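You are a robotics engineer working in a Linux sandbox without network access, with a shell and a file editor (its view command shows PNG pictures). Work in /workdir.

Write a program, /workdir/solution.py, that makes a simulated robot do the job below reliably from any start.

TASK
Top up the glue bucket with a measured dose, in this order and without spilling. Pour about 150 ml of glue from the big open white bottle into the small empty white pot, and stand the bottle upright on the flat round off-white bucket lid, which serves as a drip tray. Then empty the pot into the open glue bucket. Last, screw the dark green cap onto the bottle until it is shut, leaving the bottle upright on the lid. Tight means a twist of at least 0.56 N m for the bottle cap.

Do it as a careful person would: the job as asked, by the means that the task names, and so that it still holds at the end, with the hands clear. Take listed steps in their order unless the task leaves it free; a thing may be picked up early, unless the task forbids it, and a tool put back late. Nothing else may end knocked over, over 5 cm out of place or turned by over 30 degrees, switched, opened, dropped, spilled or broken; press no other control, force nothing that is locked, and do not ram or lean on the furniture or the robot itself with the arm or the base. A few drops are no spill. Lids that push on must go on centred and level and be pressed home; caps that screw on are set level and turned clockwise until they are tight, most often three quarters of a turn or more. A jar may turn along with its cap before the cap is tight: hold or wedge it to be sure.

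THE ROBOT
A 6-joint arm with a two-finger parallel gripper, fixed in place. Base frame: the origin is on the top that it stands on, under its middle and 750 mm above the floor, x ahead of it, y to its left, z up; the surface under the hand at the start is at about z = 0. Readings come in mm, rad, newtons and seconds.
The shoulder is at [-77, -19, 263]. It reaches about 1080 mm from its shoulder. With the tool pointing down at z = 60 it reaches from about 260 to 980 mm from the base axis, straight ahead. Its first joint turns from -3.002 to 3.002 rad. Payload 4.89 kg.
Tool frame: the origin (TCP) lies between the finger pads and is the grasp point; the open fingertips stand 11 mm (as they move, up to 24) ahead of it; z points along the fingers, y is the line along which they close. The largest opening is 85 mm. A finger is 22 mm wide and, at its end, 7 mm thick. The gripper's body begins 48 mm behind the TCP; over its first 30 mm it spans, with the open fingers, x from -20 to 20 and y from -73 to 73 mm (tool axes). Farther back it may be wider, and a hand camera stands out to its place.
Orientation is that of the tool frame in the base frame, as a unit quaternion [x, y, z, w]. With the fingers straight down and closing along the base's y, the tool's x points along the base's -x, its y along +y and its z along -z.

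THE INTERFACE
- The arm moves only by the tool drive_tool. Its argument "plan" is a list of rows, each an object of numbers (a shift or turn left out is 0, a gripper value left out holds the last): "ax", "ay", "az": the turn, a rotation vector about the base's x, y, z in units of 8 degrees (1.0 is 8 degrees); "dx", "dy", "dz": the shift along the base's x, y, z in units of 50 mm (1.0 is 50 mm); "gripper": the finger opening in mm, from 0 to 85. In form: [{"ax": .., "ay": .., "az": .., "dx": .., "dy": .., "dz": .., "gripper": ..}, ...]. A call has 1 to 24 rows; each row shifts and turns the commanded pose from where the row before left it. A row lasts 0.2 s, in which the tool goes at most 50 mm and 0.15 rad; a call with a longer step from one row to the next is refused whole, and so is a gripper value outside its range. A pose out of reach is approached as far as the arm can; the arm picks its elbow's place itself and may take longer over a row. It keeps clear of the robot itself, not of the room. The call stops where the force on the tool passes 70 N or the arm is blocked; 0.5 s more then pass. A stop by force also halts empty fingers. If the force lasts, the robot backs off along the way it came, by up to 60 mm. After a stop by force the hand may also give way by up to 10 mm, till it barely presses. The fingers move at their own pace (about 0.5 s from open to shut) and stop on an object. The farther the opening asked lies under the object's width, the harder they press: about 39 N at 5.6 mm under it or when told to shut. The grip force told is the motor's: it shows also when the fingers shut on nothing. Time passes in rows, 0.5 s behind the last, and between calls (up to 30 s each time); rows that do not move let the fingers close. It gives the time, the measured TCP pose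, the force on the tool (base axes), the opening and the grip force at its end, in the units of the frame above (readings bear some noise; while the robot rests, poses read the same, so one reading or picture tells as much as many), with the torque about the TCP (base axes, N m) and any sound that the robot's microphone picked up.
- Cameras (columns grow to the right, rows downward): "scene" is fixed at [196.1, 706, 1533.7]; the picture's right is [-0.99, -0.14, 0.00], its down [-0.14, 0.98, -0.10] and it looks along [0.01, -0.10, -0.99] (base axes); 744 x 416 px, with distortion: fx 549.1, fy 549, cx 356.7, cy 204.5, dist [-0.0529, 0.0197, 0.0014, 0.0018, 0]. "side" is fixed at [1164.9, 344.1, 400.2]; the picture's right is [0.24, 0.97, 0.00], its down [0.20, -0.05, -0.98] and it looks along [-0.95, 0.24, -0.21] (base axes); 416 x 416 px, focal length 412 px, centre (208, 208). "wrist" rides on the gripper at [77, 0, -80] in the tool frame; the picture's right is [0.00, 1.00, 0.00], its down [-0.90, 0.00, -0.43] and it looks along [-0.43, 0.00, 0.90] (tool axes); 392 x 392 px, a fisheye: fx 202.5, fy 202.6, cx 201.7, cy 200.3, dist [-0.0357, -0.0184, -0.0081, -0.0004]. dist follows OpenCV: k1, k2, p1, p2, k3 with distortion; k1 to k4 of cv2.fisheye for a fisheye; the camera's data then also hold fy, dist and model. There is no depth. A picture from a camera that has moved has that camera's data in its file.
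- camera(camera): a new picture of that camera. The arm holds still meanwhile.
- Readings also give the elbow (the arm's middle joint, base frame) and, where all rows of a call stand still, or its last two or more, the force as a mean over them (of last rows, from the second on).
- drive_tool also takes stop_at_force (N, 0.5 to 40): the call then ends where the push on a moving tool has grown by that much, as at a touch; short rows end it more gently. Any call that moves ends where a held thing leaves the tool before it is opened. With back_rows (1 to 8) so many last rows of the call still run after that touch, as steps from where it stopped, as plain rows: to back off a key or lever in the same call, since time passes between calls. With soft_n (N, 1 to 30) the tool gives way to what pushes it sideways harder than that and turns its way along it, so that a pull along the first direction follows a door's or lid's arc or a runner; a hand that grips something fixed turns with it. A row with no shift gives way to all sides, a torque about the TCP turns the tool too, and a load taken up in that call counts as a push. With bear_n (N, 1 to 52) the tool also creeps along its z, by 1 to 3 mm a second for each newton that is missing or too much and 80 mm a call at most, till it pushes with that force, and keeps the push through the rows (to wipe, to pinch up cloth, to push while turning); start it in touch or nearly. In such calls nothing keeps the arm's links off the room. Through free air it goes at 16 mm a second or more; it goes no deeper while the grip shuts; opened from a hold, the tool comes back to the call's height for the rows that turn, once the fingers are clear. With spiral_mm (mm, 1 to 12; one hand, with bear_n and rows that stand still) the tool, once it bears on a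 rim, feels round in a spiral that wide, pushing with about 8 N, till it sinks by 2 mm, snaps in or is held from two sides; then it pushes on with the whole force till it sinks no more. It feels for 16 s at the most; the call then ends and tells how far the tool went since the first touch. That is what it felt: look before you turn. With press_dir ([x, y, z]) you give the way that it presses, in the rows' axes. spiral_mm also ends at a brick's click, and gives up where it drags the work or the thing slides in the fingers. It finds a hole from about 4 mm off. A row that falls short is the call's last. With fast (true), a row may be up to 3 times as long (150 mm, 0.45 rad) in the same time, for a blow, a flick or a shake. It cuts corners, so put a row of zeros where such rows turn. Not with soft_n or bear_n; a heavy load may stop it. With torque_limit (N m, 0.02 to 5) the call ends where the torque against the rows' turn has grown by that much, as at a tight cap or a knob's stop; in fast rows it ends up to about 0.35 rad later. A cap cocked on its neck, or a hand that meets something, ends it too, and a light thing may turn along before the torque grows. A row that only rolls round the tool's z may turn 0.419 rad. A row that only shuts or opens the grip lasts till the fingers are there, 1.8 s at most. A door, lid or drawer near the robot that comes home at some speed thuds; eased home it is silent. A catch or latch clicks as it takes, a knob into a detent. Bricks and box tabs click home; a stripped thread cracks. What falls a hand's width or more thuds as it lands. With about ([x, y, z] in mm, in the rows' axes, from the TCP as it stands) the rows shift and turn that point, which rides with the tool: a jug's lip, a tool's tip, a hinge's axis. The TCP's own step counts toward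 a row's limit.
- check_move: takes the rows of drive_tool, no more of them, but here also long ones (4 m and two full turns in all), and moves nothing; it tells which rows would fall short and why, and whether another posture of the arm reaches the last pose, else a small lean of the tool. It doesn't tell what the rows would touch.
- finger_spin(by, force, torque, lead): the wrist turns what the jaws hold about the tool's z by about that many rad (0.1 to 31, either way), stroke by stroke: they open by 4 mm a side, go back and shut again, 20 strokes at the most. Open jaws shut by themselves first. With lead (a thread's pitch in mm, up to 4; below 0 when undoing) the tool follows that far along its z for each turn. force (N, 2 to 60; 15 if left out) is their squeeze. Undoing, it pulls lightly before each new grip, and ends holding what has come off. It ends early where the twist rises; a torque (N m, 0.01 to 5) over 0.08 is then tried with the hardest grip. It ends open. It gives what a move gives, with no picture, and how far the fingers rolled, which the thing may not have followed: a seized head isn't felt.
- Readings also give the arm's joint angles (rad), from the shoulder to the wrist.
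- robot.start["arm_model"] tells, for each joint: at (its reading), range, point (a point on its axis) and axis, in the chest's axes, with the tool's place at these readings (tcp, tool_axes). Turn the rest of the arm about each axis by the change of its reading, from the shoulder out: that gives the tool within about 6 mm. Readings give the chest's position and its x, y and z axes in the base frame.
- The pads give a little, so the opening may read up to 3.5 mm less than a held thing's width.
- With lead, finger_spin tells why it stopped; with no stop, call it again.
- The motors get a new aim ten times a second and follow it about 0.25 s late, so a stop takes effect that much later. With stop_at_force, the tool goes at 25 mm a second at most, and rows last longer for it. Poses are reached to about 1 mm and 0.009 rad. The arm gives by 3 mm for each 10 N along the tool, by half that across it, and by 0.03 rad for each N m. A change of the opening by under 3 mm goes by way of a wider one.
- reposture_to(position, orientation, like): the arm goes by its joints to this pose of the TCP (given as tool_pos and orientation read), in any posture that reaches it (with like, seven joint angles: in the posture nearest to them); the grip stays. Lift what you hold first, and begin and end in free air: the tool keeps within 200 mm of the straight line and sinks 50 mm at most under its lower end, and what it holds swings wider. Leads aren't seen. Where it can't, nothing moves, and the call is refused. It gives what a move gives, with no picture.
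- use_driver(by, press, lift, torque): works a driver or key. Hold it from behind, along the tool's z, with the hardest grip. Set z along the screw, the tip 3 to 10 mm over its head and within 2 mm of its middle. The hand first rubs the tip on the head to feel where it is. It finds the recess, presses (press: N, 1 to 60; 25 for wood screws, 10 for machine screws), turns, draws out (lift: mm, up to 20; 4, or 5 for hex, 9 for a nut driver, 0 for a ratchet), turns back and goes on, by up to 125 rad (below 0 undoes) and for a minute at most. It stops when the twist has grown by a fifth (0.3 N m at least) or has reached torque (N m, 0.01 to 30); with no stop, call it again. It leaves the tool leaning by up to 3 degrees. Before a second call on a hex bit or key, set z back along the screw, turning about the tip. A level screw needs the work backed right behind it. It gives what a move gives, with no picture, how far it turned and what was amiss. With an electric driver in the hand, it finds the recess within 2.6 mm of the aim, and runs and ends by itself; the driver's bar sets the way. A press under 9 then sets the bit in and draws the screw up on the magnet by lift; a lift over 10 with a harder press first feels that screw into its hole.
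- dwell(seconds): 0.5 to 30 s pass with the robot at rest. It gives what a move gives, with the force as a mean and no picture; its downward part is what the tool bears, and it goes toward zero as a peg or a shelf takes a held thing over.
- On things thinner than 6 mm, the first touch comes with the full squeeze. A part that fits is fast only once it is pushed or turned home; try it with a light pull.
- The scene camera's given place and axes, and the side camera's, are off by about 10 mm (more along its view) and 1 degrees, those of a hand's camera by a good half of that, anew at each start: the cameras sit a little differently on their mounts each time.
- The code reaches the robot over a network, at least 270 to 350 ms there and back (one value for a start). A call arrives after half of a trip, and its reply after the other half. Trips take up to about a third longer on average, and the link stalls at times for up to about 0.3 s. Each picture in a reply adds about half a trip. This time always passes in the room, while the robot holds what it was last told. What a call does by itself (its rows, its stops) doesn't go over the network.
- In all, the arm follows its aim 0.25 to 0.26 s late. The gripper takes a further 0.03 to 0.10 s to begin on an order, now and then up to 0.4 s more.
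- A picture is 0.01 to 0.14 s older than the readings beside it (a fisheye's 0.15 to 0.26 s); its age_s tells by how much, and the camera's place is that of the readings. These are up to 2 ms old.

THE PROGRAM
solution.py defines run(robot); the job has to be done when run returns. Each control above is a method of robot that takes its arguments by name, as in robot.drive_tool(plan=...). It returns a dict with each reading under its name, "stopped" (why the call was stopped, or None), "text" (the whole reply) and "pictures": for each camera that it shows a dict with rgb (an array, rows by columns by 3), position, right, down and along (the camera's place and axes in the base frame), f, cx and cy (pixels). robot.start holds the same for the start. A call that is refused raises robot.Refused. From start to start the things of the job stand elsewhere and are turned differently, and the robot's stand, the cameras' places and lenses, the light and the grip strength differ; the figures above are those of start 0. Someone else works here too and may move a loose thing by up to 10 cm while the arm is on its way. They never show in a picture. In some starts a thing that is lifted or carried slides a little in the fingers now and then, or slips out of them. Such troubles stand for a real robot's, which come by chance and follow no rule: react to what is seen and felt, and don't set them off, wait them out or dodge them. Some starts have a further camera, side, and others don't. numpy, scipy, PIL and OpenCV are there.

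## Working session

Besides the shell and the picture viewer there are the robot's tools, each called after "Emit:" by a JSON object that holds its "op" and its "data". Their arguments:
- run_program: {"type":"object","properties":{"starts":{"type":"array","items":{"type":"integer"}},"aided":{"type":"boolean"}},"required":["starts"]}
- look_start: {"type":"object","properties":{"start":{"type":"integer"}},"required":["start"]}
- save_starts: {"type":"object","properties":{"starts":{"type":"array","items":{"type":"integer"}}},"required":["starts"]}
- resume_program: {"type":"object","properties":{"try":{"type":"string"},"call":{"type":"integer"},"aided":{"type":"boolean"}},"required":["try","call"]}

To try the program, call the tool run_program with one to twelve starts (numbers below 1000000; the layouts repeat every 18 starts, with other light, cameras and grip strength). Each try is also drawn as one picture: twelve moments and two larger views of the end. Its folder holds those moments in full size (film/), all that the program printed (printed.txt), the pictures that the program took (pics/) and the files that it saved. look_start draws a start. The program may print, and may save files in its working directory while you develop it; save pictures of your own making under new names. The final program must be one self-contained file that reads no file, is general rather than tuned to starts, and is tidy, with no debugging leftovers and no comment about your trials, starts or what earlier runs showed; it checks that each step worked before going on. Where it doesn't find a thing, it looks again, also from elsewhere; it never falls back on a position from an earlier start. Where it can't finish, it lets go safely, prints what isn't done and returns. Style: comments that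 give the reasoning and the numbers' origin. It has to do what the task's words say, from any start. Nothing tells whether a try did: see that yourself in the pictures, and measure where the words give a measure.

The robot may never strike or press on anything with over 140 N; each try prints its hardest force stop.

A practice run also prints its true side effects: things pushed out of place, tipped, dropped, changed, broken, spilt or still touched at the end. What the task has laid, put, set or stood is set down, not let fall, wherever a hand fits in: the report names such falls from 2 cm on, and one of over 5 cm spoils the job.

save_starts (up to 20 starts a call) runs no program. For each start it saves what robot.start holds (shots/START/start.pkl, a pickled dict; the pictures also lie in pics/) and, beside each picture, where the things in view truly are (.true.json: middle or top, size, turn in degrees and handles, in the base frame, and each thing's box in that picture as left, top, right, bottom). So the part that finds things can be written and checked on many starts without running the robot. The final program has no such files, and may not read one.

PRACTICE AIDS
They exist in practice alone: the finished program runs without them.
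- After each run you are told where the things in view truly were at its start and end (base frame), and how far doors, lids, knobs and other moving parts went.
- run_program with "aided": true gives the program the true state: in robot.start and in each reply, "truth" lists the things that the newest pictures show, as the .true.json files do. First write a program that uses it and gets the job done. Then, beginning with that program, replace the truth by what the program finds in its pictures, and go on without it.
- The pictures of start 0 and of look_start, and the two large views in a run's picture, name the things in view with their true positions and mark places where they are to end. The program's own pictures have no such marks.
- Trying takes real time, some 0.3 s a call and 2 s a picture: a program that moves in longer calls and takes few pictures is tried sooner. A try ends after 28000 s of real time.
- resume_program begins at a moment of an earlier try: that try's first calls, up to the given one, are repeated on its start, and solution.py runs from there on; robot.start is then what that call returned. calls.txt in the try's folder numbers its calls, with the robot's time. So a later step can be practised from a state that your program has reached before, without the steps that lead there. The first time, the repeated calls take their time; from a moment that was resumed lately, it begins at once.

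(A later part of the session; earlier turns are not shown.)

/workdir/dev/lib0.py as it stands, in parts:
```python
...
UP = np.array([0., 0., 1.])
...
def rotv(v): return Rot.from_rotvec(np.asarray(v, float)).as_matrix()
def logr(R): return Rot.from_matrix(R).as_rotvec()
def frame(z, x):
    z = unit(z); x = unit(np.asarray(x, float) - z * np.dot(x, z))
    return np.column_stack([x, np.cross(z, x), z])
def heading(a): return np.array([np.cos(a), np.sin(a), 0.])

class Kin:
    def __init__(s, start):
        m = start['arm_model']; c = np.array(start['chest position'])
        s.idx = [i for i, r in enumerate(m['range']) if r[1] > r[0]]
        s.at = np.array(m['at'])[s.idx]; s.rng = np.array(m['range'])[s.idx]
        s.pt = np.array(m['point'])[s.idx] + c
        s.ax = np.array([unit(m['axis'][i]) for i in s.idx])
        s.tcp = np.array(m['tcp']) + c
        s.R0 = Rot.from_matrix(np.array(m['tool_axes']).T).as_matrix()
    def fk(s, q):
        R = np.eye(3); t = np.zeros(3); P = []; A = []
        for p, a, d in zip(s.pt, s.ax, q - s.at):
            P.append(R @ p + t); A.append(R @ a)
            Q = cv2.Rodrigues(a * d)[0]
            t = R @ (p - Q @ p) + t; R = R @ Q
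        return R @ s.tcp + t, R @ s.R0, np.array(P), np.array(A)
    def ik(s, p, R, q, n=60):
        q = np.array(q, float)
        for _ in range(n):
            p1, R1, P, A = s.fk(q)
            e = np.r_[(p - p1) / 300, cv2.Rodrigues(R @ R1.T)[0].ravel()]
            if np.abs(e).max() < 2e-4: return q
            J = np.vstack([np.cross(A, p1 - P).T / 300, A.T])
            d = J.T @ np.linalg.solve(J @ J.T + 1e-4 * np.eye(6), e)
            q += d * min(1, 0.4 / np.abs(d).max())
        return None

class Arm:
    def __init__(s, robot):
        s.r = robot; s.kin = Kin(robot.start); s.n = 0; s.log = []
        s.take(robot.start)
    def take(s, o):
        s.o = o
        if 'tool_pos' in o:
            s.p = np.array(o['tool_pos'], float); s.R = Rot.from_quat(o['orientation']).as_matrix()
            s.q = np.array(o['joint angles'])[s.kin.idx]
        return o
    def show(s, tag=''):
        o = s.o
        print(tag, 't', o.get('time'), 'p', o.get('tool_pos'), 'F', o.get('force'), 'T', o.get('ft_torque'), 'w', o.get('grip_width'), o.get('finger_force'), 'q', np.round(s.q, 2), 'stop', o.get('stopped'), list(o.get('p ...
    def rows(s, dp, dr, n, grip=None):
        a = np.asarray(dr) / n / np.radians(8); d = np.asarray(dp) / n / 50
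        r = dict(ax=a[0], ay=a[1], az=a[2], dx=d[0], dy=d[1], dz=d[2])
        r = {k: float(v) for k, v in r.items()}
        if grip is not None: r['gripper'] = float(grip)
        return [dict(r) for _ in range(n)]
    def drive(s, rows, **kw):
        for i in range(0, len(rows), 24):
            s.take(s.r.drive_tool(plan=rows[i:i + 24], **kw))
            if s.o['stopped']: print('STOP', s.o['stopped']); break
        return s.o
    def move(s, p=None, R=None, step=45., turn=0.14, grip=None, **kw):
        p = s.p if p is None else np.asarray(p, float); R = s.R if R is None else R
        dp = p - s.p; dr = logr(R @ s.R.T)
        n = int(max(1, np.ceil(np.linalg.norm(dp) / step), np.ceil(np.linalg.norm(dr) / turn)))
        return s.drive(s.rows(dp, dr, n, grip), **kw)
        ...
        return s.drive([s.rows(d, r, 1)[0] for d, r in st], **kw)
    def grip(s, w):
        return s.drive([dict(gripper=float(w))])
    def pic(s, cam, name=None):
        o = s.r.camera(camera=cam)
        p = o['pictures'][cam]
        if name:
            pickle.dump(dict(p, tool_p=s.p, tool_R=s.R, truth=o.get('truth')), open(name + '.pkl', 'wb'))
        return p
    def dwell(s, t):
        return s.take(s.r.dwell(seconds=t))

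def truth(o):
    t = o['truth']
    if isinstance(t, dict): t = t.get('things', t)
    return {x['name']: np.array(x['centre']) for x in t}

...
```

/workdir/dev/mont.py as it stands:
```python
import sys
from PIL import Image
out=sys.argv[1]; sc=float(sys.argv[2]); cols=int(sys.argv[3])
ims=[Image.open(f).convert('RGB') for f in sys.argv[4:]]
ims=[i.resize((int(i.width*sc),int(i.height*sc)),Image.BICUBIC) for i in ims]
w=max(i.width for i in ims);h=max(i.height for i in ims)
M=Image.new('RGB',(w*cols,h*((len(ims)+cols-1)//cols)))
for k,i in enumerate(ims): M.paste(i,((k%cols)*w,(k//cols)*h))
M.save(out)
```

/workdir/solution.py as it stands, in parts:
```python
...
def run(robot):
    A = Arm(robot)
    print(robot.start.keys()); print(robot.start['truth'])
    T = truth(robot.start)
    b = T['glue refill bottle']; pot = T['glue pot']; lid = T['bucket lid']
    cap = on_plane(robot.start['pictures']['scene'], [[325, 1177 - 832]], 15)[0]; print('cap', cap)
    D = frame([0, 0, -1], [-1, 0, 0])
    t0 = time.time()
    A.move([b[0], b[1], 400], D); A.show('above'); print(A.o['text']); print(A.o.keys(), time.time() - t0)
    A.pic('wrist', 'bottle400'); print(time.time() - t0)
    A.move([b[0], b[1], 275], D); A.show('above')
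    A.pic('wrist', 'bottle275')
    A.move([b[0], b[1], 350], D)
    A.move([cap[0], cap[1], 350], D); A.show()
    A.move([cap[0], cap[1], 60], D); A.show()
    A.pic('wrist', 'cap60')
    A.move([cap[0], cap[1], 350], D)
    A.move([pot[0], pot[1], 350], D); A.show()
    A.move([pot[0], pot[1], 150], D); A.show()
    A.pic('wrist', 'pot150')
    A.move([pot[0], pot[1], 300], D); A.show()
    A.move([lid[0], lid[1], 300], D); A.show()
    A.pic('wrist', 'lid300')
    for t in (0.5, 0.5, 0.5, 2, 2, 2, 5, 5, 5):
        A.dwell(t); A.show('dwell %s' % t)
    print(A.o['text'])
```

View /workdir/pics/z.png

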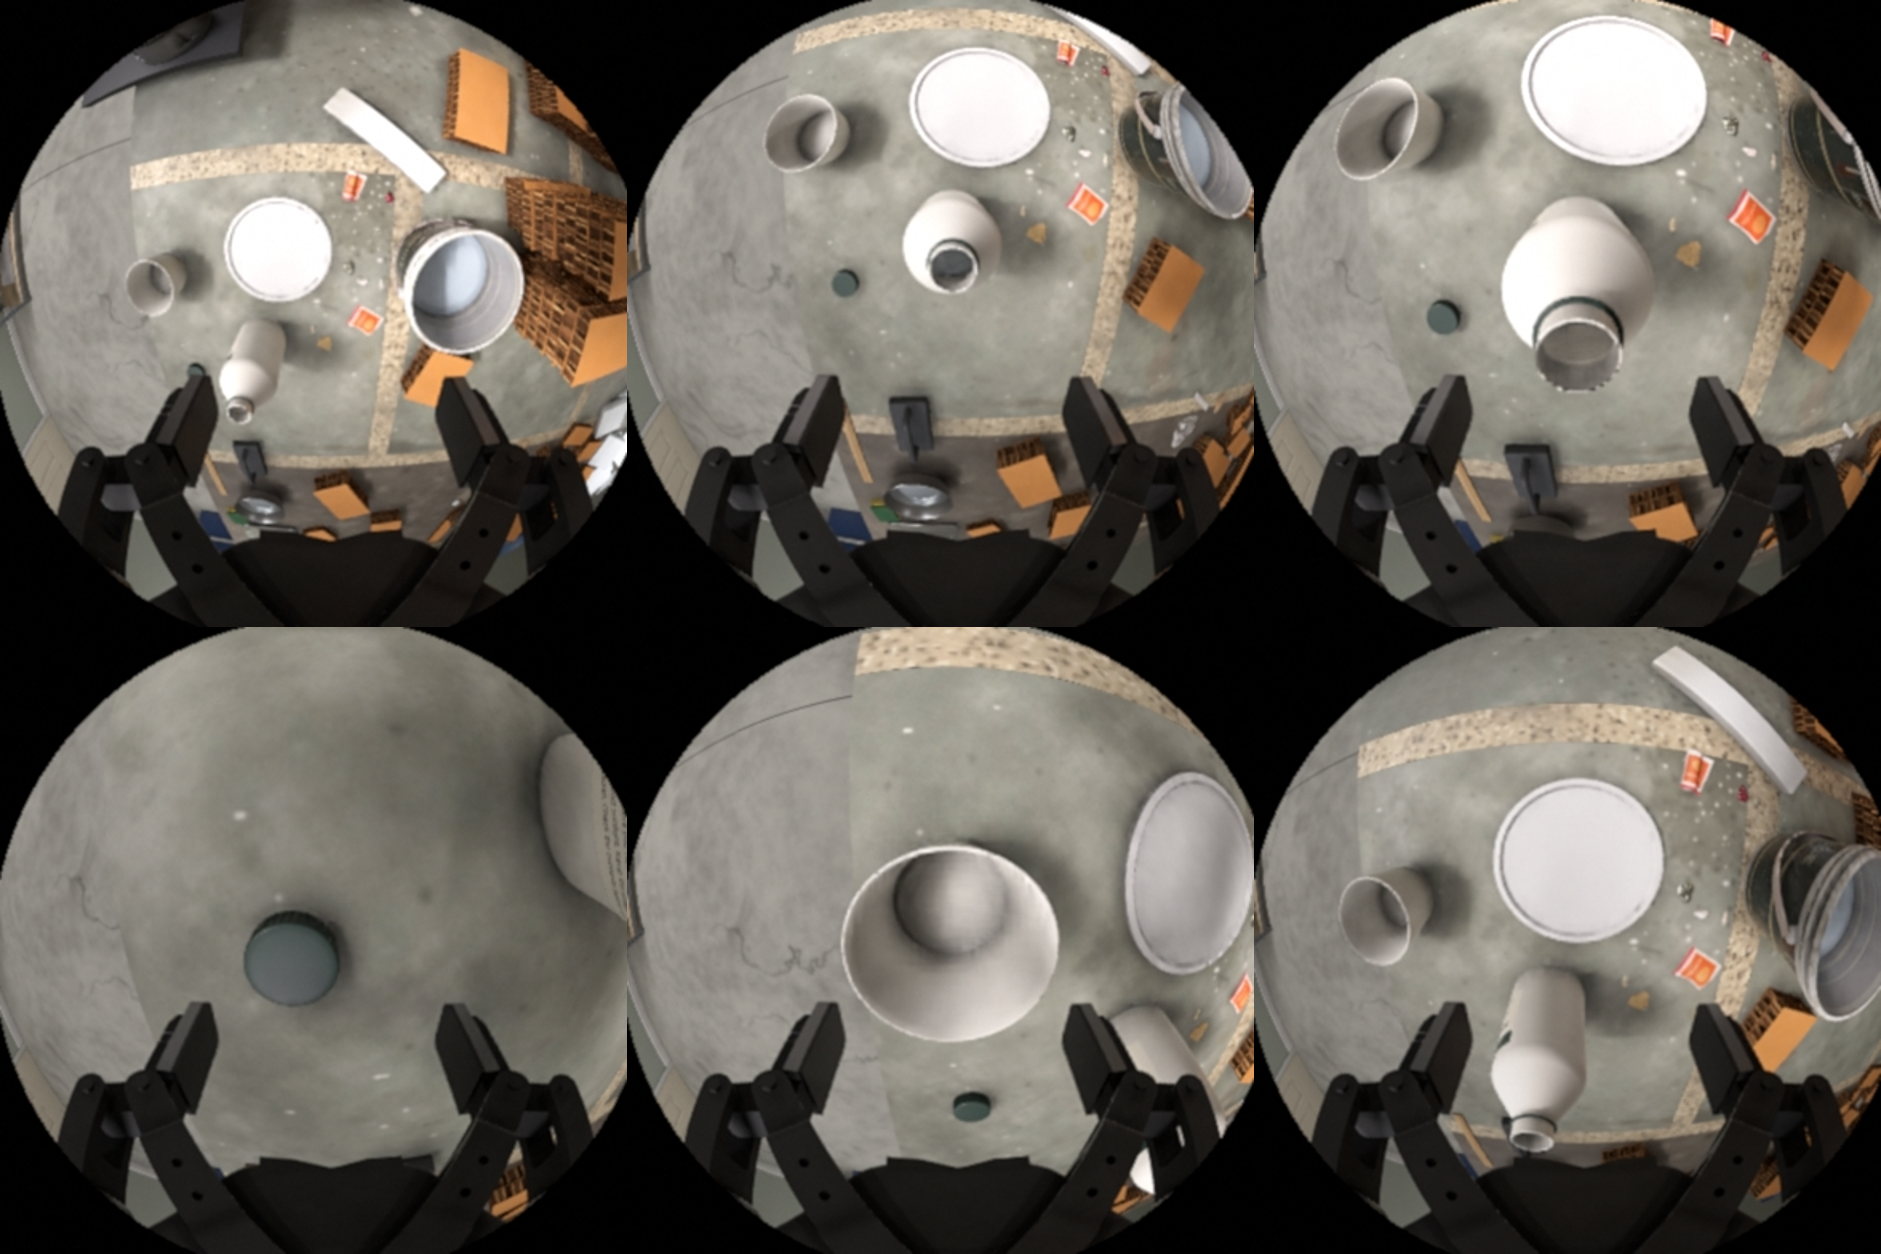

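```bash
cd /workdir/dev && python3 - <<'E'
s=open('lib0.py').read()
s=s.replace("""        s.take(robot.start)
""","""        s.take(robot.start); s.sync()
    def sync(s):
        s.cp, s.cR = s.p.copy(), s.R.copy()
""")
s=s.replace("""            s.take(s.r.drive_tool(plan=rows[i:i + 24], **kw))
            if s.o['stopped']: print('STOP', s.o['stopped']); break
""","""            s.take(s.r.drive_tool(plan=rows[i:i + 24], **kw))
            for r in rows[i:i + 24]:
                s.cp = s.cp + 50 * np.array([r.get(k, 0) for k in ('dx', 'dy', 'dz')])
                s.cR = rotv(np.radians(8) * np.array([r.get(k, 0) for k in ('ax', 'ay', 'az')])) @ s.cR
            if s.o['stopped']: print('STOP', s.o['stopped']); s.sync(); break
""")
s=s.replace("""        p = s.p if p is None else np.asarray(p, float); R = s.R if R is None else R
        dp = p - s.p; dr = logr(R @ s.R.T)
""","""        p = s.cp if p is None else np.asarray(p, float); R = s.cR if R is None else R
        dp = p - s.cp; dr = logr(R @ s.cR.T)
""")
s=s.replace("""    def grip(s, w):""","""    def repose(s, p, R, q):
        like = np.zeros(7); like[s.kin.idx] = q
        s.take(s.r.reposture_to(position=[float(x) for x in p], orientation=Rot.from_matrix(R).as_quat().tolist(), like=like.tolist())); s.sync()
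    def grip(s, w):""")
s=s.replace("""o.get('stopped'), list(o.get('pictures', {})))""","""o.get('stopped'), 'mean', o.get('mean force'), 'err', np.round(s.p - s.cp, 1), np.round(np.degrees(logr(s.R @ s.cR.T)), 1))""")
open('lib0.py','w').write(s)
E
cat > t.py <<'E'
exec(open('lib0.py').read())
st=pickle.load(open('../shots/16/start.pkl','rb'))
K=Kin(st)
b=np.array([707,140,228.])
for x in (1,-1):
  for q0 in ([0,0.4,1.5,3.4,1.57,0],[0,0.4,1.5,0.3,-1.57,0]):
    R=frame(heading(np.arctan2(140,647)),[0,0,x])
    q=K.ik(b,R,np.array(q0))
    print(x,None if q is None else (np.round(q,2),np.round(K.fk(q)[2])))
E
python3 t.py
```

```text
1 (array([-0.11,  0.93,  2.06,  4.57,  1.25,  3.14]), array([[ 60.,   0., 263.],
       [ 75., 137., 263.],
       [400., -31., 516.],
       [456., -37., 128.],
       [470.,  89., 128.],
       [568., 110., 228.]]))
1 (array([-0.11,  0.42,  2.11,  0.96, -1.25, -0.  ]), array([[ 60.,   0., 263.],
       [ 75., 137., 263.],
       [234., -13., 650.],
       [456., -37., 328.],
       [470.,  89., 328.],
       [568., 110., 228.]]))
-1 (array([-0.11,  0.93,  2.06,  4.57,  1.25, -0.  ]), array([[ 60.,   0., 263.],
       [ 75., 137., 263.],
       [400., -31., 516.],
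       [456., -37., 128.],
       [470.,  89., 128.],
       [568., 110., 228.]]))
-1 (array([-0.11,  0.42,  2.11,  0.96, -1.25,  3.14]), array([[ 60.,   0., 263.],
       [ 75., 137., 263.],
       [234., -12., 650.],
       [456., -37., 328.],
       [470.,  89., 328.],
       [568., 110., 228.]]))
```

```bash
cd /workdir/dev && cat > e2.py <<'E'
def run(robot):
    A = Arm(robot)
    T = truth(robot.start)
    b = T['glue refill bottle']; pot = T['glue pot']; lid = T['bucket lid']
    u = heading(np.arctan2(140, 647))
    R = frame(u, UP)
    p = np.array([b[0], b[1], 231.])
    q = A.kin.ik(p - 90 * u + 200 * UP, R, np.array([0, 0.4, 1.5, 0.3, -1.57, 0]))
    A.dwell(5); A.show('zero')
    A.repose(p - 90 * u + 200 * UP, R, q); A.show('rep'); print(A.o['text'])
    A.dwell(5); A.show('zero')
    A.move(p - 70 * u, R); A.show()
    A.pic('wrist', 'w1'); A.pic('side', 's1')
    A.move(p, R, step=15); A.show()
    A.dwell(5); A.show('zero')
    A.pic('wrist', 'w2')
    A.grip(0); A.show('grip')
    A.pic('wrist', 'w3'); A.pic('side', 's3')
    A.move(p + 15 * UP, R, step=5); A.show()
    A.dwell(5); A.show('lift')
    A.pic('wrist', 'w4'); A.pic('side', 's4')
    for k in range(1, 5):
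        A.move(p + 15 * UP, rotv(u * np.radians(10 * k)) @ R, turn=0.04)
        A.dwell(3); A.show('roll %d' % (10 * k))
        A.pic('side', 'r%d' % k); print([(t['centre'], t['tilt']) for t in A.r.camera(camera='scene')['truth'] if 'bottle' in t['name']])
    A.move(p + 15 * UP, R, turn=0.04); A.dwell(2); A.show()
    print([(t['centre'], t['tilt']) for t in A.r.camera(camera='scene')['truth'] if 'bottle' in t['name']])
E
cat lib0.py e2.py > ../solution.py
```

```text
(no output)
```

Emit:
{"op": "run_program", "data": {"starts": [16], "aided": true}}

```text
start 16: the program ran to its end; ended at 72 s after 35 calls; force stops 0; side effects: none; picture: runs/003_start16/film.png
truly, at the start (base frame, mm): glue refill bottle middle [707.0, 140.0, 119.0], turned 18.0 degrees; glue pot middle [559.0, -57.0, 45.0], turned 105.0 degrees; bucket lid middle [520.0, 180.0, 5.0], turned 0.0 degrees; glue bucket middle [531.0, 477.0, 95.0], turned 8.0 degrees
truly, at the end (base frame, mm): glue refill bottle middle [700.0, 179.0, 119.0], turned 27.0 degrees; glue pot middle [559.0, -57.0, 45.0], turned 105.0 degrees; bucket lid middle [520.0, 180.0, 5.0], turned 0.0 degrees; glue bucket middle [531.0, 477.0, 95.0], turned 8.0 degrees; paper scrap middle [717.0, 269.0, 2.0], turned 0.0 degrees; bottle cap middle [800.0, -30.0, 8.0], turned 0.0 degrees; empty sachet middle [666.0, 352.0, 4.0], its own corners [[630.0, 338.0, 0.0], [670.0, 313.0, 3.0], [694.0, 360.0, 1.0], [661.0, 391.0, 0.0]], 95% lying open; foil scrap middle [554.0, 315.0, 3.0], turned 0.0 degrees; paper scrap middle [582.0, 342.0, 2.0], turned 0.0 degrees; paper scrap middle [584.0, 379.0, 2.0], turned 0.0 degrees; bucket handle middle [478.0, 470.0, 94.0], turned to -135.0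 degrees (shut -135.0, open 135.0); empty sachet middle [398.0, 318.0, 5.0], its own corners [[420.0, 299.0, 0.0], [428.0, 324.0, 1.0], [379.0, 342.0, 4.0], [369.0, 308.0, 0.0]], 76% lying open; skew-cut two-ply offcut middle [781.0, 517.0, 30.0], turned -108.0 degrees
truly, parts that move: bucket handle turns from -135 (shut) to 135 (open) degrees: -135 at the start, -135 to -135 on the way, -135 at the end
0.5] F [-0.2, -0.1, -0.5] T [0.01, 0.04, 0.01] w 84.8 0.0 q [-0.18  0.3   2.31  1.05 -1.18  0.  ] stop None mean None err [-0.6  1.3 -0.5] [ 0.1 -0.2  0.1]
 t 20.6 p [707.9, 141.8, 231.3] F [-0.5, 0.4, 0.4] T [-0.02, -0.03, -0.02] w 84.8 0.1 q [-0.11  0.42  2.11  0.96 -1.25  0.  ] stop None mean None err [0.9 1.8 0.3] [0.1 0.  0.1]
zero t 26.4 p [707.5, 141.8, 231.3] F [-0.6, -0.3, -0.4] T [0.0, 0.04, 0.03] w 84.8 0.1 q [-0.11  0.42  2.11  0.96 -1.25  0.  ] stop None mean [0.04, 0.03, -0.01] err [0.5 1.8 0.3] [0.1 0.  0.1]
grip t 29.0 p [707.7, 141.7, 231.5] F [-0.2, -2.6, 0.5] T [-0.06, 0.0, 0.02] w 38.3 35.8 q [-0.1   0.42  2.11  0.96 -1.25 -0.  ] stop None mean [-0.1, -1.12, 0.56] err [0.7 1.7 0.5] [-0.2 -0.  -0.2]
 t 31.7 p [706.5, 141.1, 246.2] F [-0.5, 0.1, -11.5] T [-0.03, 0.02, 0.0] w 37.4 31.8 q [-0.11  0.38  2.1   0.91 -1.25 -0.  ] stop None mean None err [-0.5  1.1  0.2] [-0.   0.2 -0.2]
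lift t 37.6 p [706.7, 141.1, 246.4] F [0.9, 1.0, -11.1] T [-0.03, -0.02, 0.02] w 37.4 32.3 q [-0.11  0.38  2.1   0.91 -1.25 -0.  ] stop None mean [0.07, 0.16, -11.39] err [-0.3  1.1  0.4] [-0.1 -0.  -0.1]
roll 10 t 44.4 p [706.5, 140.6, 246.3] F [0.1, -0.3, -11.6] T [-0.33, -0.06, -0.02] w 37.4 31.8 q [-0.11  0.38  2.1   0.91 -1.24  0.17] stop None mean [0.0, -0.08, -11.48] err [-0.5  0.6  0.3] [-0.2  0.1  0.2]
[([702.0, 159.0, 133.0], 9), ([800.0, -30.0, 8.0], 0)]
roll 20 t 51.4 p [707.0, 140.2, 246.3] F [0.1, -0.1, -10.1] T [-0.48, -0.23, -0.03] w 37.4 32.8 q [-0.11  0.38  2.1   0.91 -1.25  0.34] stop None mean [-0.1, -0.05, -11.34] err [-0.   0.2  0.3] [-0.4  0.1 -0.1]
[([693.0, 169.0, 134.0], 16), ([800.0, -30.0, 8.0], 0)]
roll 30 t 58.2 p [706.7, 139.6, 246.4] F [0.5, 0.2, 0.6] T [-0.02, 0.02, -0.02] w 0.3 28.8 q [-0.11  0.38  2.1   0.92 -1.24  0.52] stop None mean [-0.02, 0.07, 0.07] err [-0.3 -0.4  0.4] [-0.4 -0.1  0.1]
[([700.0, 179.0, 119.0], 0), ([800.0, -30.0, 8.0], 0)]
STOP stopped in row 1: the held thing left the tool; the commanded pose is now the measured one
roll 40 t 64.2 p [706.7, 139.6, 246.4] F [0.0, -0.4, -0.4] T [0.0, 0.03, 0.03] w 0.3 28.8 q [-0.11  0.38  2.1   0.92 -1.24  0.52] stop None mean [-0.09, 0.08, 0.09] err [0. 0. 0.] [0. 0. 0.]
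[([700.0, 179.0, 119.0], 0), ([800.0, -30.0, 8.0], 0)]
 t 71.7 p [706.7, 139.7, 246.4] F [-0.3, 0.7, 0.9] T [0.01, -0.02, 0.05] w 0.3 29.1 q [-0.11  0.39  2.1   0.92 -1.24  0.  ] stop None mean [0.11, 0.05, 0.0] err [-0.3 -0.3  0.4] [ 0.1 -0.3  0.1]
[([700.0, 179.0, 119.0], 0), ([800.0, -30.0, 8.0], 0)]
```

```bash
cd /workdir; head -c 1500 runs/003_start16/printed.txt; python3 dev/mont.py pics/z.png 1.2 4 $(ls runs/003_start16/pics/*wrist.png | tail -4) $(ls runs/003_start16/pics/*side.png | tail -6 | head -4)
```

```text
zero t 5.7 p [450.3, 266.8, 508.0] F [-0.5, 0.3, -0.4] T [-0.01, 0.01, 0.01] w 84.8 0.1 q [ 0.31 -0.08  1.49  1.41  1.57  0.31] stop None mean [0.09, 0.06, 0.06] err [0. 0. 0.] [0. 0. 0.]
rep t 9.8 p [619.1, 120.9, 430.5] F [0.5, 1.5, 0.2] T [-0.04, 0.02, -0.02] w 84.8 0.1 q [-0.21 -0.14  2.11  0.4  -1.15  0.  ] stop None mean None err [0. 0. 0.] [0. 0. 0.]
time: 9.8
tool_pos: [619.1, 120.9, 430.5]
orientation: [0.703, 0.074, 0.704, -0.076]
force: [0.5, 1.5, 0.2]
ft_torque: [-0.04, 0.02, -0.02]
grip_width: 84.8
finger_force: 0.1
joint angles: [-0.206, -0.14, 0.0, 2.114, 0.405, -1.152, 0.003]
elbow: [6.3, 20.3, 684.4]
chest position: [-0.1, -0.0, 262.9]
chest axes: [[1.0, 0.0, 0.0], [0.0, 1.0, 0.0], [0.0, 0.0, 1.0]]
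zero t 15.7 p [619.1, 121.1, 430.7] F [-0.2, -0.1, -0.4] T [-0.02, -0.01, -0.02] w 84.8 0.0 q [-0.2  -0.14  2.11  0.4  -1.16  0.  ] stop None mean [0.02, 0.11, 0.01] err [0.  0.2 0.2] [-0.1  0.1 -0.1]
 t 17.6 p [638.0, 126.5, 230.5] F [-0.2, -0.1, -0.5] T [0.01, 0.04, 0.01] w 84.8 0.0 q [-0.18  0.3   2.31  1.05 -1.18  0.  ] stop None mean None err [-0.6  1.3 -0.5] [ 0.1 -0.2  0.1]
 t 20.6 p [707.9, 141.8, 231.3] F [-0.5, 0.4, 0.4] T [-0.02, -0.03, -0.02] w 84.8 0.1 q [-0.11  0.42  2.11  0.96 -1.25  0.  ] stop None mean None err [0.9 1.8 0.3] [0.1 0.  0.1]
zero t 26.4 p [707.5, 141.8, 231.3] F [-0.6, -0.3, -0.4] T [0.0, 0.04, 0.03] w 84.8 0.1 q [-0.11  0.42  2.11  0.96 -1.25  0.  ] stop None mean [0.04, 0.03, -0.01] err [0.5 1.8 0.3] [0.1 0.  0.1]
grip t 29.0 p [707
```

View /workdir/pics/z.png

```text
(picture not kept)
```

```bash
cd /workdir/dev && cat ../runs/003_start16/calls.txt | head -14 && python3 - <<'E'
import pickle
st=pickle.load(open('../shots/16/start.pkl','rb'))
s=open('lib0.py').read()
s=s.replace("class Kin:\n    def __init__(s, start):\n        m = start['arm_model'];","DEV_MODEL = %r\nclass Kin:\n    def __init__(s, start):\n        m = start.get('arm_model', DEV_MODEL);"%st['arm_model'])
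s=s.replace("""    def show(s, tag=''):
        o = s.o
""","""    def where(s, name='refill'):
        t = s.r.dwell(seconds=0.5).get('truth') or []
        t = [x for x in t if name in x['name']] or [x for x in s.r.camera(camera='side')['truth'] if name in x['name']] or [x for x in s.r.camera(camera='scene')['truth'] if name in x['name']]
        return [(x['centre'], x.get('tilt')) for x in t]
    def brief(s, tag=''):
        o = s.o
        print(tag, 'p', o.get('tool_pos'), 'F', o.get('mean force', o.get('force')), 'T', o.get('ft_torque'), 'w', o.get('grip_width'), o.get('finger_force'))
    def show(s, tag=''):
        o = s.o
""")
open('lib0.py','w').write(s)
E
cat > e3.py <<'E'
def run(robot):
    A = Arm(robot)
    b = np.array([707, 140, 0.])
    u = heading(np.arctan2(140, 647))
    R = frame(u, UP)
    print(robot.start.keys())
    # friction: pinch the neck high and push down
    A.move(b + 241 * UP - 70 * u, R); A.move(b + 241 * UP, R, step=20)
    A.grip(0); A.brief('grip')
    for k in range(1, 10):
        A.move(b + (241 - 2 * k) * UP); A.brief('down %d' % (2 * k))
        if A.o['stopped']: break
    A.grip(85); A.brief('open')
    # widths by height
    for z in (236, 231, 228, 225, 220, 210, 200, 195):
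        A.move(b + z * UP, R); A.grip(0); A.dwell(1); A.brief('z %d' % z); A.grip(85)
    print(A.where())
    for z in (200, 215):
        A.move(b + z * UP, R); A.grip(0); A.move(b + (z + 12) * UP, step=3); A.dwell(3); A.brief('lift from %d' % z); print(A.where())
        A.move(b + z * UP, step=3); A.grip(85)
E
cat lib0.py e3.py > ../solution.py
```

```text
1 5.7 s dwell
2 9.8 s reposture_to
3 15.7 s dwell
4 17.6 s drive_tool
5 17.9 s camera
6 18.5 s camera
7 20.6 s drive_tool
8 26.4 s dwell
9 26.8 s camera
10 29.0 s drive_tool
11 29.3 s camera
12 29.9 s camera
13 31.7 s drive_tool
14 37.6 s dwell
```

Emit:
{"op": "resume_program", "data": {"try": "003_start16", "call": 4, "aided": true}}

```text
start 16: the program ran to its end; ended at 116 s after 60 calls; force stops 0; side effects: none; picture: runs/004_start16/film.png
truly, at the start (base frame, mm): glue refill bottle middle [707.0, 140.0, 119.0], turned 18.0 degrees; glue pot middle [559.0, -57.0, 45.0], turned 105.0 degrees; bucket lid middle [520.0, 180.0, 5.0], turned 0.0 degrees; glue bucket middle [531.0, 477.0, 95.0], turned 8.0 degrees
truly, at the end (base frame, mm): glue refill bottle middle [717.0, 138.0, 119.0], turned 27.0 degrees; glue pot middle [559.0, -57.0, 45.0], turned 105.0 degrees; bucket lid middle [520.0, 180.0, 5.0], turned 0.0 degrees; glue bucket middle [531.0, 477.0, 95.0], turned 8.0 degrees; paper scrap middle [717.0, 269.0, 2.0], turned 0.0 degrees; bottle cap middle [800.0, -30.0, 8.0], turned 0.0 degrees; empty sachet middle [666.0, 352.0, 4.0], its own corners [[630.0, 338.0, 0.0], [670.0, 313.0, 3.0], [694.0, 360.0, 1.0], [661.0, 391.0, 0.0]], 95% lying open; foil scrap middle [554.0, 315.0, 3.0], turned 0.0 degrees; paper scrap middle [582.0, 342.0, 2.0],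 turned 0.0 degrees; empty sachet middle [398.0, 318.0, 5.0], its own corners [[420.0, 299.0, 0.0], [428.0, 324.0, 1.0], [379.0, 342.0, 4.0], [369.0, 308.0, 0.0]], 76% lying open; bucket handle middle [478.0, 470.0, 94.0], turned to -135.0 degrees (shut -135.0, open 135.0); skew-cut two-ply offcut middle [781.0, 517.0, 30.0], turned -108.0 degrees; wrapper scrap middle [415.0, 386.0, 3.0], turned 0.0 degrees; iron weight middle [1100.0, 65.0, 38.0], turned 4.0 degrees
truly, parts that move: bucket handle turns from -135 (shut) to 135 (open) degrees: -135 at the start, -135 to -135 on the way, -135 at the end
dict_keys(['stopped', 'text', 'time', 'tool_pos', 'orientation', 'force', 'ft_torque', 'grip_width', 'finger_force', 'joint angles', 'elbow', "joints allow a turn about the tool's z of", 'chest position', 'chest axes', 'truth', 'pictures', 'arm_model'])
grip p [708.2, 140.4, 240.5] F [0.17, 0.35, -0.16] T [-0.03, -0.03, -0.15] w 37.5 35.8
down 2 p [708.2, 140.1, 240.5] F [-0.2, 2.7, 5.0] T [-0.06, 0.02, -0.05] w 37.5 36.0
down 4 p [708.0, 140.0, 240.5] F [0.9, 3.0, 6.7] T [-0.02, 0.03, -0.01] w 37.5 35.9
down 6 p [708.1, 140.1, 240.5] F [0.8, 3.9, 12.8] T [0.04, 0.11, -0.07] w 37.5 36.2
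down 8 p [708.3, 140.1, 240.5] F [-3.3, 3.0, 19.1] T [0.09, 0.12, -0.05] w 37.5 36.1
down 10 p [708.2, 140.2, 240.4] F [-2.6, 2.5, 22.5] T [0.1, 0.06, -0.03] w 37.5 35.7
down 12 p [708.3, 140.0, 238.8] F [-1.3, 2.6, 23.7] T [0.15, 0.07, -0.15] w 37.5 35.8
down 14 p [708.7, 139.8, 237.1] F [-1.4, 4.2, 22.5] T [0.13, 0.12, -0.13] w 37.5 35.5
down 16 p [708.7, 139.8, 236.8] F [-2.4, 3.6, 24.3] T [0.18, 0.08, -0.16] w 37.5 36.0
down 18 p [708.8, 139.5, 234.1] F [-3.2, 3.3, 25.3] T [0.25, -0.03, -0.23] w 37.5 35.4
open p [708.8, 139.5, 234.0] F [-0.16, -0.16, 0.06] T [0.0, 0.03, 0.02] w 84.7 0.1
z 236 p [708.6, 139.5, 237.3] F [-1.83, 0.35, 0.76] T [-0.01, 0.07, 0.0] w 36.8 35.7
z 231 p [708.5, 138.8, 232.7] F [-0.6, 1.67, 0.77] T [0.05, -0.02, 0.02] w 38.3 35.9
z 228 p [708.1, 138.8, 229.5] F [-0.14, 1.83, 0.02] T [0.02, 0.04, 0.01] w 38.8 35.4
z 225 p [708.0, 139.0, 226.3] F [-0.24, 0.4, -0.05] T [0.03, 0.0, -0.09] w 39.7 35.3
z 220 p [707.6, 138.3, 224.0] F [-2.97, 0.28, 7.97] T [-0.01, 0.03, 0.0] w 40.8 35.3
z 210 p [707.5, 137.7, 216.2] F [-0.45, -2.44, 12.14] T [-0.06, -0.03, -0.25] w 49.9 33.9
z 200 p [707.5, 138.1, 204.1] F [-2.25, -2.81, 8.49] T [0.03, 0.03, -0.05] w 64.0 35.1
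z 195 p [707.2, 138.6, 198.5] F [-1.95, -2.58, 7.41] T [-0.03, -0.07, -0.02] w 70.3 35.1
[([711.0, 138.0, 119.0], 0)]
lift from 200 p [707.5, 138.4, 216.1] F [-3.15, -1.18, 8.98] T [0.01, -0.12, -0.03] w 50.1 33.4
[([713.0, 139.0, 119.0], 0)]
lift from 215 p [707.6, 138.2, 226.6] F [0.37, -0.36, -9.27] T [-0.03, 0.07, 0.0] w 39.6 32.7
[([715.0, 139.0, 120.0], 1)]
```

```bash
cd /workdir/dev && cat > vol.py <<'E'
import numpy as np
# inner profile guess
z=np.arange(2.5,238,1.); r=np.interp(z,[0,162,213,238],[48.5,48.5,18.5,18])
def vol(th):
    th=np.radians(th); h=238*np.cos(th)-18*np.sin(th)
    d=np.clip((h-z*np.cos(th))/np.sin(th)/r,-1,1)
    a=r*r*(np.arcsin(d)+d*np.sqrt(1-d*d)+np.pi/2)
    return a.sum()/1000,(a*z).sum()/a.sum()
for t in range(60,92,2): print(t,np.round(vol(t)))
E
python3 vol.py; cat > e4.py <<'E'
def run(robot):
    A = Arm(robot)
    T = truth(robot.start)
    b = T['glue refill bottle'] * [1, 1, 0]; lid = T['bucket lid'] * [1, 1, 0]
    cap = np.array([800, -30, 0.])
    D = frame([0, 0, -1], [-1, 0, 0])
    A.move(b + 300 * UP, D); A.move(b + 240 * UP, D, step=15); A.grip(0); A.brief('neck')
    A.move(b + 258 * UP, step=6); A.dwell(3); A.brief('lifted')
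    A.move(lid + 258 * UP, step=15); A.brief()
    A.move(lid + 238 * UP, step=3, stop_at_force=9); A.brief('down'); A.grip(85)
    A.move(lid + 320 * UP, D); print(A.where())
    A.move(cap + 320 * UP, D); A.move(cap + 60 * UP, D); A.move(cap + 24 * UP, step=12); A.grip(0); A.brief('cap')
    A.pic('wrist', 'cap_held')
    A.move(cap + 320 * UP); print(A.where('cap'))
    A.move(lid + 320 * UP); A.move(lid + 280 * UP, step=15); A.brief('over'); print(A.where('cap'))
    A.pic('wrist', 'cap_over')
    A.move(lid + 245 * UP, step=3, stop_at_force=5); A.brief('on'); print(A.where('cap'))
    A.pic('wrist', 'cap_on')
    for k in range(3):
        o = A.take(robot.finger_spin(by=8, force=30, torque=0.7, lead=3)); print(o['text'])
        print([x for x in robot.camera(camera='side')['truth'] if 'bottle' in x['name'] or 'lid' in x['name']])
E
cat lib0.py e4.py > ../solution.py
```

```text
60 [1306.   92.]
62 [1286.   91.]
64 [1263.   90.]
66 [1236.   88.]
68 [1203.   87.]
70 [1163.   86.]
72 [1114.   84.]
74 [1053.   83.]
76 [977.  83.]
78 [893.  83.]
80 [804.  83.]
82 [714.  84.]
84 [622.  85.]
86 [531.  87.]
88 [442.  89.]
90 [356.  92.]
```

Emit:
{"op": "run_program", "data": {"starts": [16], "aided": true}}

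```text
start 16: the program ran to its end; ended at 117 s after 30 calls; force stops 0; side effects: none; picture: runs/005_start16/film.png
truly, at the start (base frame, mm): glue refill bottle middle [707.0, 140.0, 119.0], turned 18.0 degrees; glue pot middle [559.0, -57.0, 45.0], turned 105.0 degrees; bucket lid middle [520.0, 180.0, 5.0], turned 0.0 degrees; glue bucket middle [531.0, 477.0, 95.0], turned 8.0 degrees
truly, at the end (base frame, mm): glue refill bottle middle [516.0, 184.0, 128.0], turned -97.0 degrees; glue pot middle [559.0, -57.0, 45.0], turned 105.0 degrees; bucket lid middle [520.0, 180.0, 4.0], turned -1.0 degrees; glue bucket middle [531.0, 477.0, 95.0], turned 8.0 degrees; bottle cap middle [516.0, 184.0, 243.0], turned -150.0 degrees; foil scrap middle [554.0, 315.0, 3.0], turned 0.0 degrees; paper scrap middle [582.0, 342.0, 2.0], turned 0.0 degrees; empty sachet middle [398.0, 318.0, 5.0], its own corners [[420.0, 299.0, 0.0], [428.0, 324.0, 1.0], [379.0, 342.0, 4.0], [369.0, 308.0, 0.0]], 76% lying open; bucket handle middle [478.0, 470.0, 94.0], turned to -135.0 degrees (shut -135.0, open 135.0); paper scrap middle [717.0, 269.0, 2.0], turned 0.0 degrees; empty sachet middle [666.0, 352.0, 4.0], its own corners [[630.0, 338.0, 0.0], [670.0, 313.0, 3.0], [694.0, 360.0, 1.0], [661.0, 391.0, 0.0]], 95% lying open; wrapper scrap middle [415.0, 386.0, 3.0], turned 0.0 degrees; foam strip middle [306.0, 374.0, 14.0]
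truly, parts that move: bucket handle turns from -135 (shut) to 135 (open) degrees: -135 at the start, -135 to -135 on the way, -135 at the end
 [-0.03, 0.01, -0.02]
grip_width: 64.2
finger_force: 0.1
joint angles: [0.103, 0.063, 0.0, 1.976, 2.037, 1.578, 1.827]
elbow: [87.4, 10.1, 687.0]
chest position: [-0.1, -0.0, 262.9]
chest axes: [[1.0, 0.0, 0.0], [0.0, 1.0, 0.0], [0.0, 0.0, 1.0]]
fingers rolled: 7.994
strokes: 4
[{'name': 'glue refill bottle', 'centre': [519.0, 180.0, 128.0], 'size': [100.0, 100.0, 238.0], 'yaw': -49.0, 'tilt': 0, 'foot_top_z': [9.0, 247.0]}, {'name': 'bucket lid', 'centre': [520.0, 180.0, 4.0], 'size': [202.0, 202.0, 9.0], 'yaw': 0.0, 'tilt': 0, 'foot_top_z': [0.0, 9.0]}, {'name': 'bottle cap', 'centre': [519.0, 180.0, 243.0], 'size': [44.0, 44.0, 16.0], 'yaw': -100.0, 'tilt': 0, 'foot_top_z': [235.0, 251.0]}]
time: 113.7
tool_pos: [516.6, 182.7, 277.2]
orientation: [-0.271, 0.962, -0.006, -0.003]
force: [0.4, -0.2, 0.1]
mean force: [-0.53, 0.37, 1.02]
ft_torque: [-0.01, -0.02, 0.02]
grip_width: 0.2
finger_force: 21.2
joint angles: [0.112, 0.049, 0.0, 1.965, 2.011, 1.585, -0.438]
elbow: [79.9, 9.3, 688.0]
chest position: [-0.1, -0.0, 262.9]
chest axes: [[1.0, 0.0, 0.0], [0.0, 1.0, 0.0], [0.0, 0.0, 1.0]]
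fingers rolled: 7.156
strokes: 3
stopped: the grip shut on nothing
[{'name': 'glue refill bottle', 'centre': [516.0, 184.0, 128.0], 'size': [100.0, 100.0, 238.0], 'yaw': -97.0, 'tilt': 0, 'foot_top_z': [9.0, 247.0]}, {'name': 'bucket lid', 'centre': [520.0, 180.0, 4.0], 'size': [202.0, 202.0, 9.0], 'yaw': -1.0, 'tilt': 0, 'foot_top_z': [0.0, 9.0]}, {'name': 'bottle cap', 'centre': [516.0, 184.0, 243.0], 'size': [44.0, 44.0, 16.0], 'yaw': -150.0, 'tilt': 0, 'foot_top_z': [235.0, 251.0]}]
time: 116.5
tool_pos: [516.7, 182.7, 277.3]
orientation: [-0.271, 0.962, -0.006, -0.003]
force: [1.1, 0.3, -0.5]
mean force: [-0.1, -0.06, -0.08]
ft_torque: [-0.02, -0.01, -0.03]
grip_width: 0.2
finger_force: 21.6
joint angles: [0.112, 0.049, 0.0, 1.965, 2.011, 1.585, -0.438]
elbow: [79.9, 9.3, 688.0]
chest position: [-0.1, -0.0, 262.9]
chest axes: [[1.0, 0.0, 0.0], [0.0, 1.0, 0.0], [0.0, 0.0, 1.0]]
fingers rolled: 0.0
strokes: 0
stopped: the jaws are shut, and hold nothing
[{'name': 'glue refill bottle', 'centre': [516.0, 184.0, 128.0], 'size': [100.0, 100.0, 238.0], 'yaw': -97.0, 'tilt': 0, 'foot_top_z': [9.0, 247.0]}, {'name': 'bucket lid', 'centre': [520.0, 180.0, 4.0], 'size': [202.0, 202.0, 9.0], 'yaw': -1.0, 'tilt': 0, 'foot_top_z': [0.0, 9.0]}, {'name': 'bottle cap', 'centre': [516.0, 184.0, 243.0], 'size': [44.0, 44.0, 16.0], 'yaw': -150.0, 'tilt': 0, 'foot_top_z': [235.0, 251.0]}]
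```

```bash
cd /workdir; head -32 runs/005_start16/printed.txt | cut -c1-330; python3 dev/mont.py pics/z.png 1.2 3 $(ls runs/005_start16/pics/*wrist.png | tail -3)
```

```text
neck p [707.7, 141.3, 239.6] F [-0.39, -1.48, 1.55] T [0.0, 0.01, 0.0] w 38.8 35.7
lifted p [707.1, 140.9, 257.3] F [-0.01, -0.07, -11.4] T [0.02, -0.04, -0.02] w 37.1 35.5
 p [520.2, 181.5, 259.4] F [-0.8, -0.1, -11.6] T [0.02, -0.04, -0.01] w 37.1 35.6
STOP stopped in row 5: the force on the tool changed by as much as was asked; the commanded pose now lies on the row's line, as far along as the tool got
down p [519.8, 180.6, 253.2] F [-0.2, 0.0, -8.8] T [0.01, -0.02, -0.01] w 37.1 36.2
[([518.0, 181.0, 128.0], 0)]
cap p [799.5, -28.2, 23.2] F [-0.3, 0.46, 0.1] T [-0.02, 0.0, 0.0] w 43.6 35.3
[([802.0, -31.0, 305.0], 0)]
over p [521.4, 179.8, 279.5] F [-0.3, -0.4, -0.7] T [0.02, 0.03, 0.0] w 43.6 36.2
[([522.0, 180.0, 265.0], 0)]
STOP stopped in row 5: the force on the tool changed by as much as was asked; the commanded pose now lies on the row's line, as far along as the tool got
on p [519.8, 181.1, 270.1] F [-0.3, -0.1, 0.9] T [0.02, 0.0, 0.03] w 43.6 35.5
[([520.0, 181.0, 255.0], 0)]
time: 73.1
tool_pos: [519.4, 180.8, 268.1]
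orientation: [0.759, 0.651, -0.003, 0.002]
force: [0.3, -0.5, -0.4]
mean force: [0.1, -0.14, 0.21]
ft_torque: [-0.03, 0.01, -0.02]
grip_width: 64.2
finger_force: 0.1
joint angles: [0.103, 0.063, 0.0, 1.976, 2.037, 1.578, 1.827]
elbow: [87.4, 10.1, 687.0]
chest position: [-0.1, -0.0, 262.9]
chest axes: [[1.0, 0.0, 0.0], [0.0, 1.0, 0.0], [0.0, 0.0, 1.0]]
fingers rolled: 7.994
strokes: 4
[{'name': 'glue refill bottle', 'centre': [519.0, 180.0, 128.0], 'size': [100.0, 100.0, 238.0], 'yaw': -49.0, 'tilt': 0, 'foot_top_z': [9.0, 247.0]}, {'name': 'bucket lid', 'centre': [520.0, 180.0, 4.0], 'size': [202.0, 202.0, 9.0], 'yaw': 0.0, 'tilt': 0, 'foot_top_z': [0.0, 9.0]}, {'name': 'bottle cap', 'centre': [519.0, 180.0,
time: 113.7
tool_pos: [516.6, 182.7, 277.2]
orientation: [-0.271, 0.962, -0.006, -0.003]
force: [0.4, -0.2, 0.1]
```

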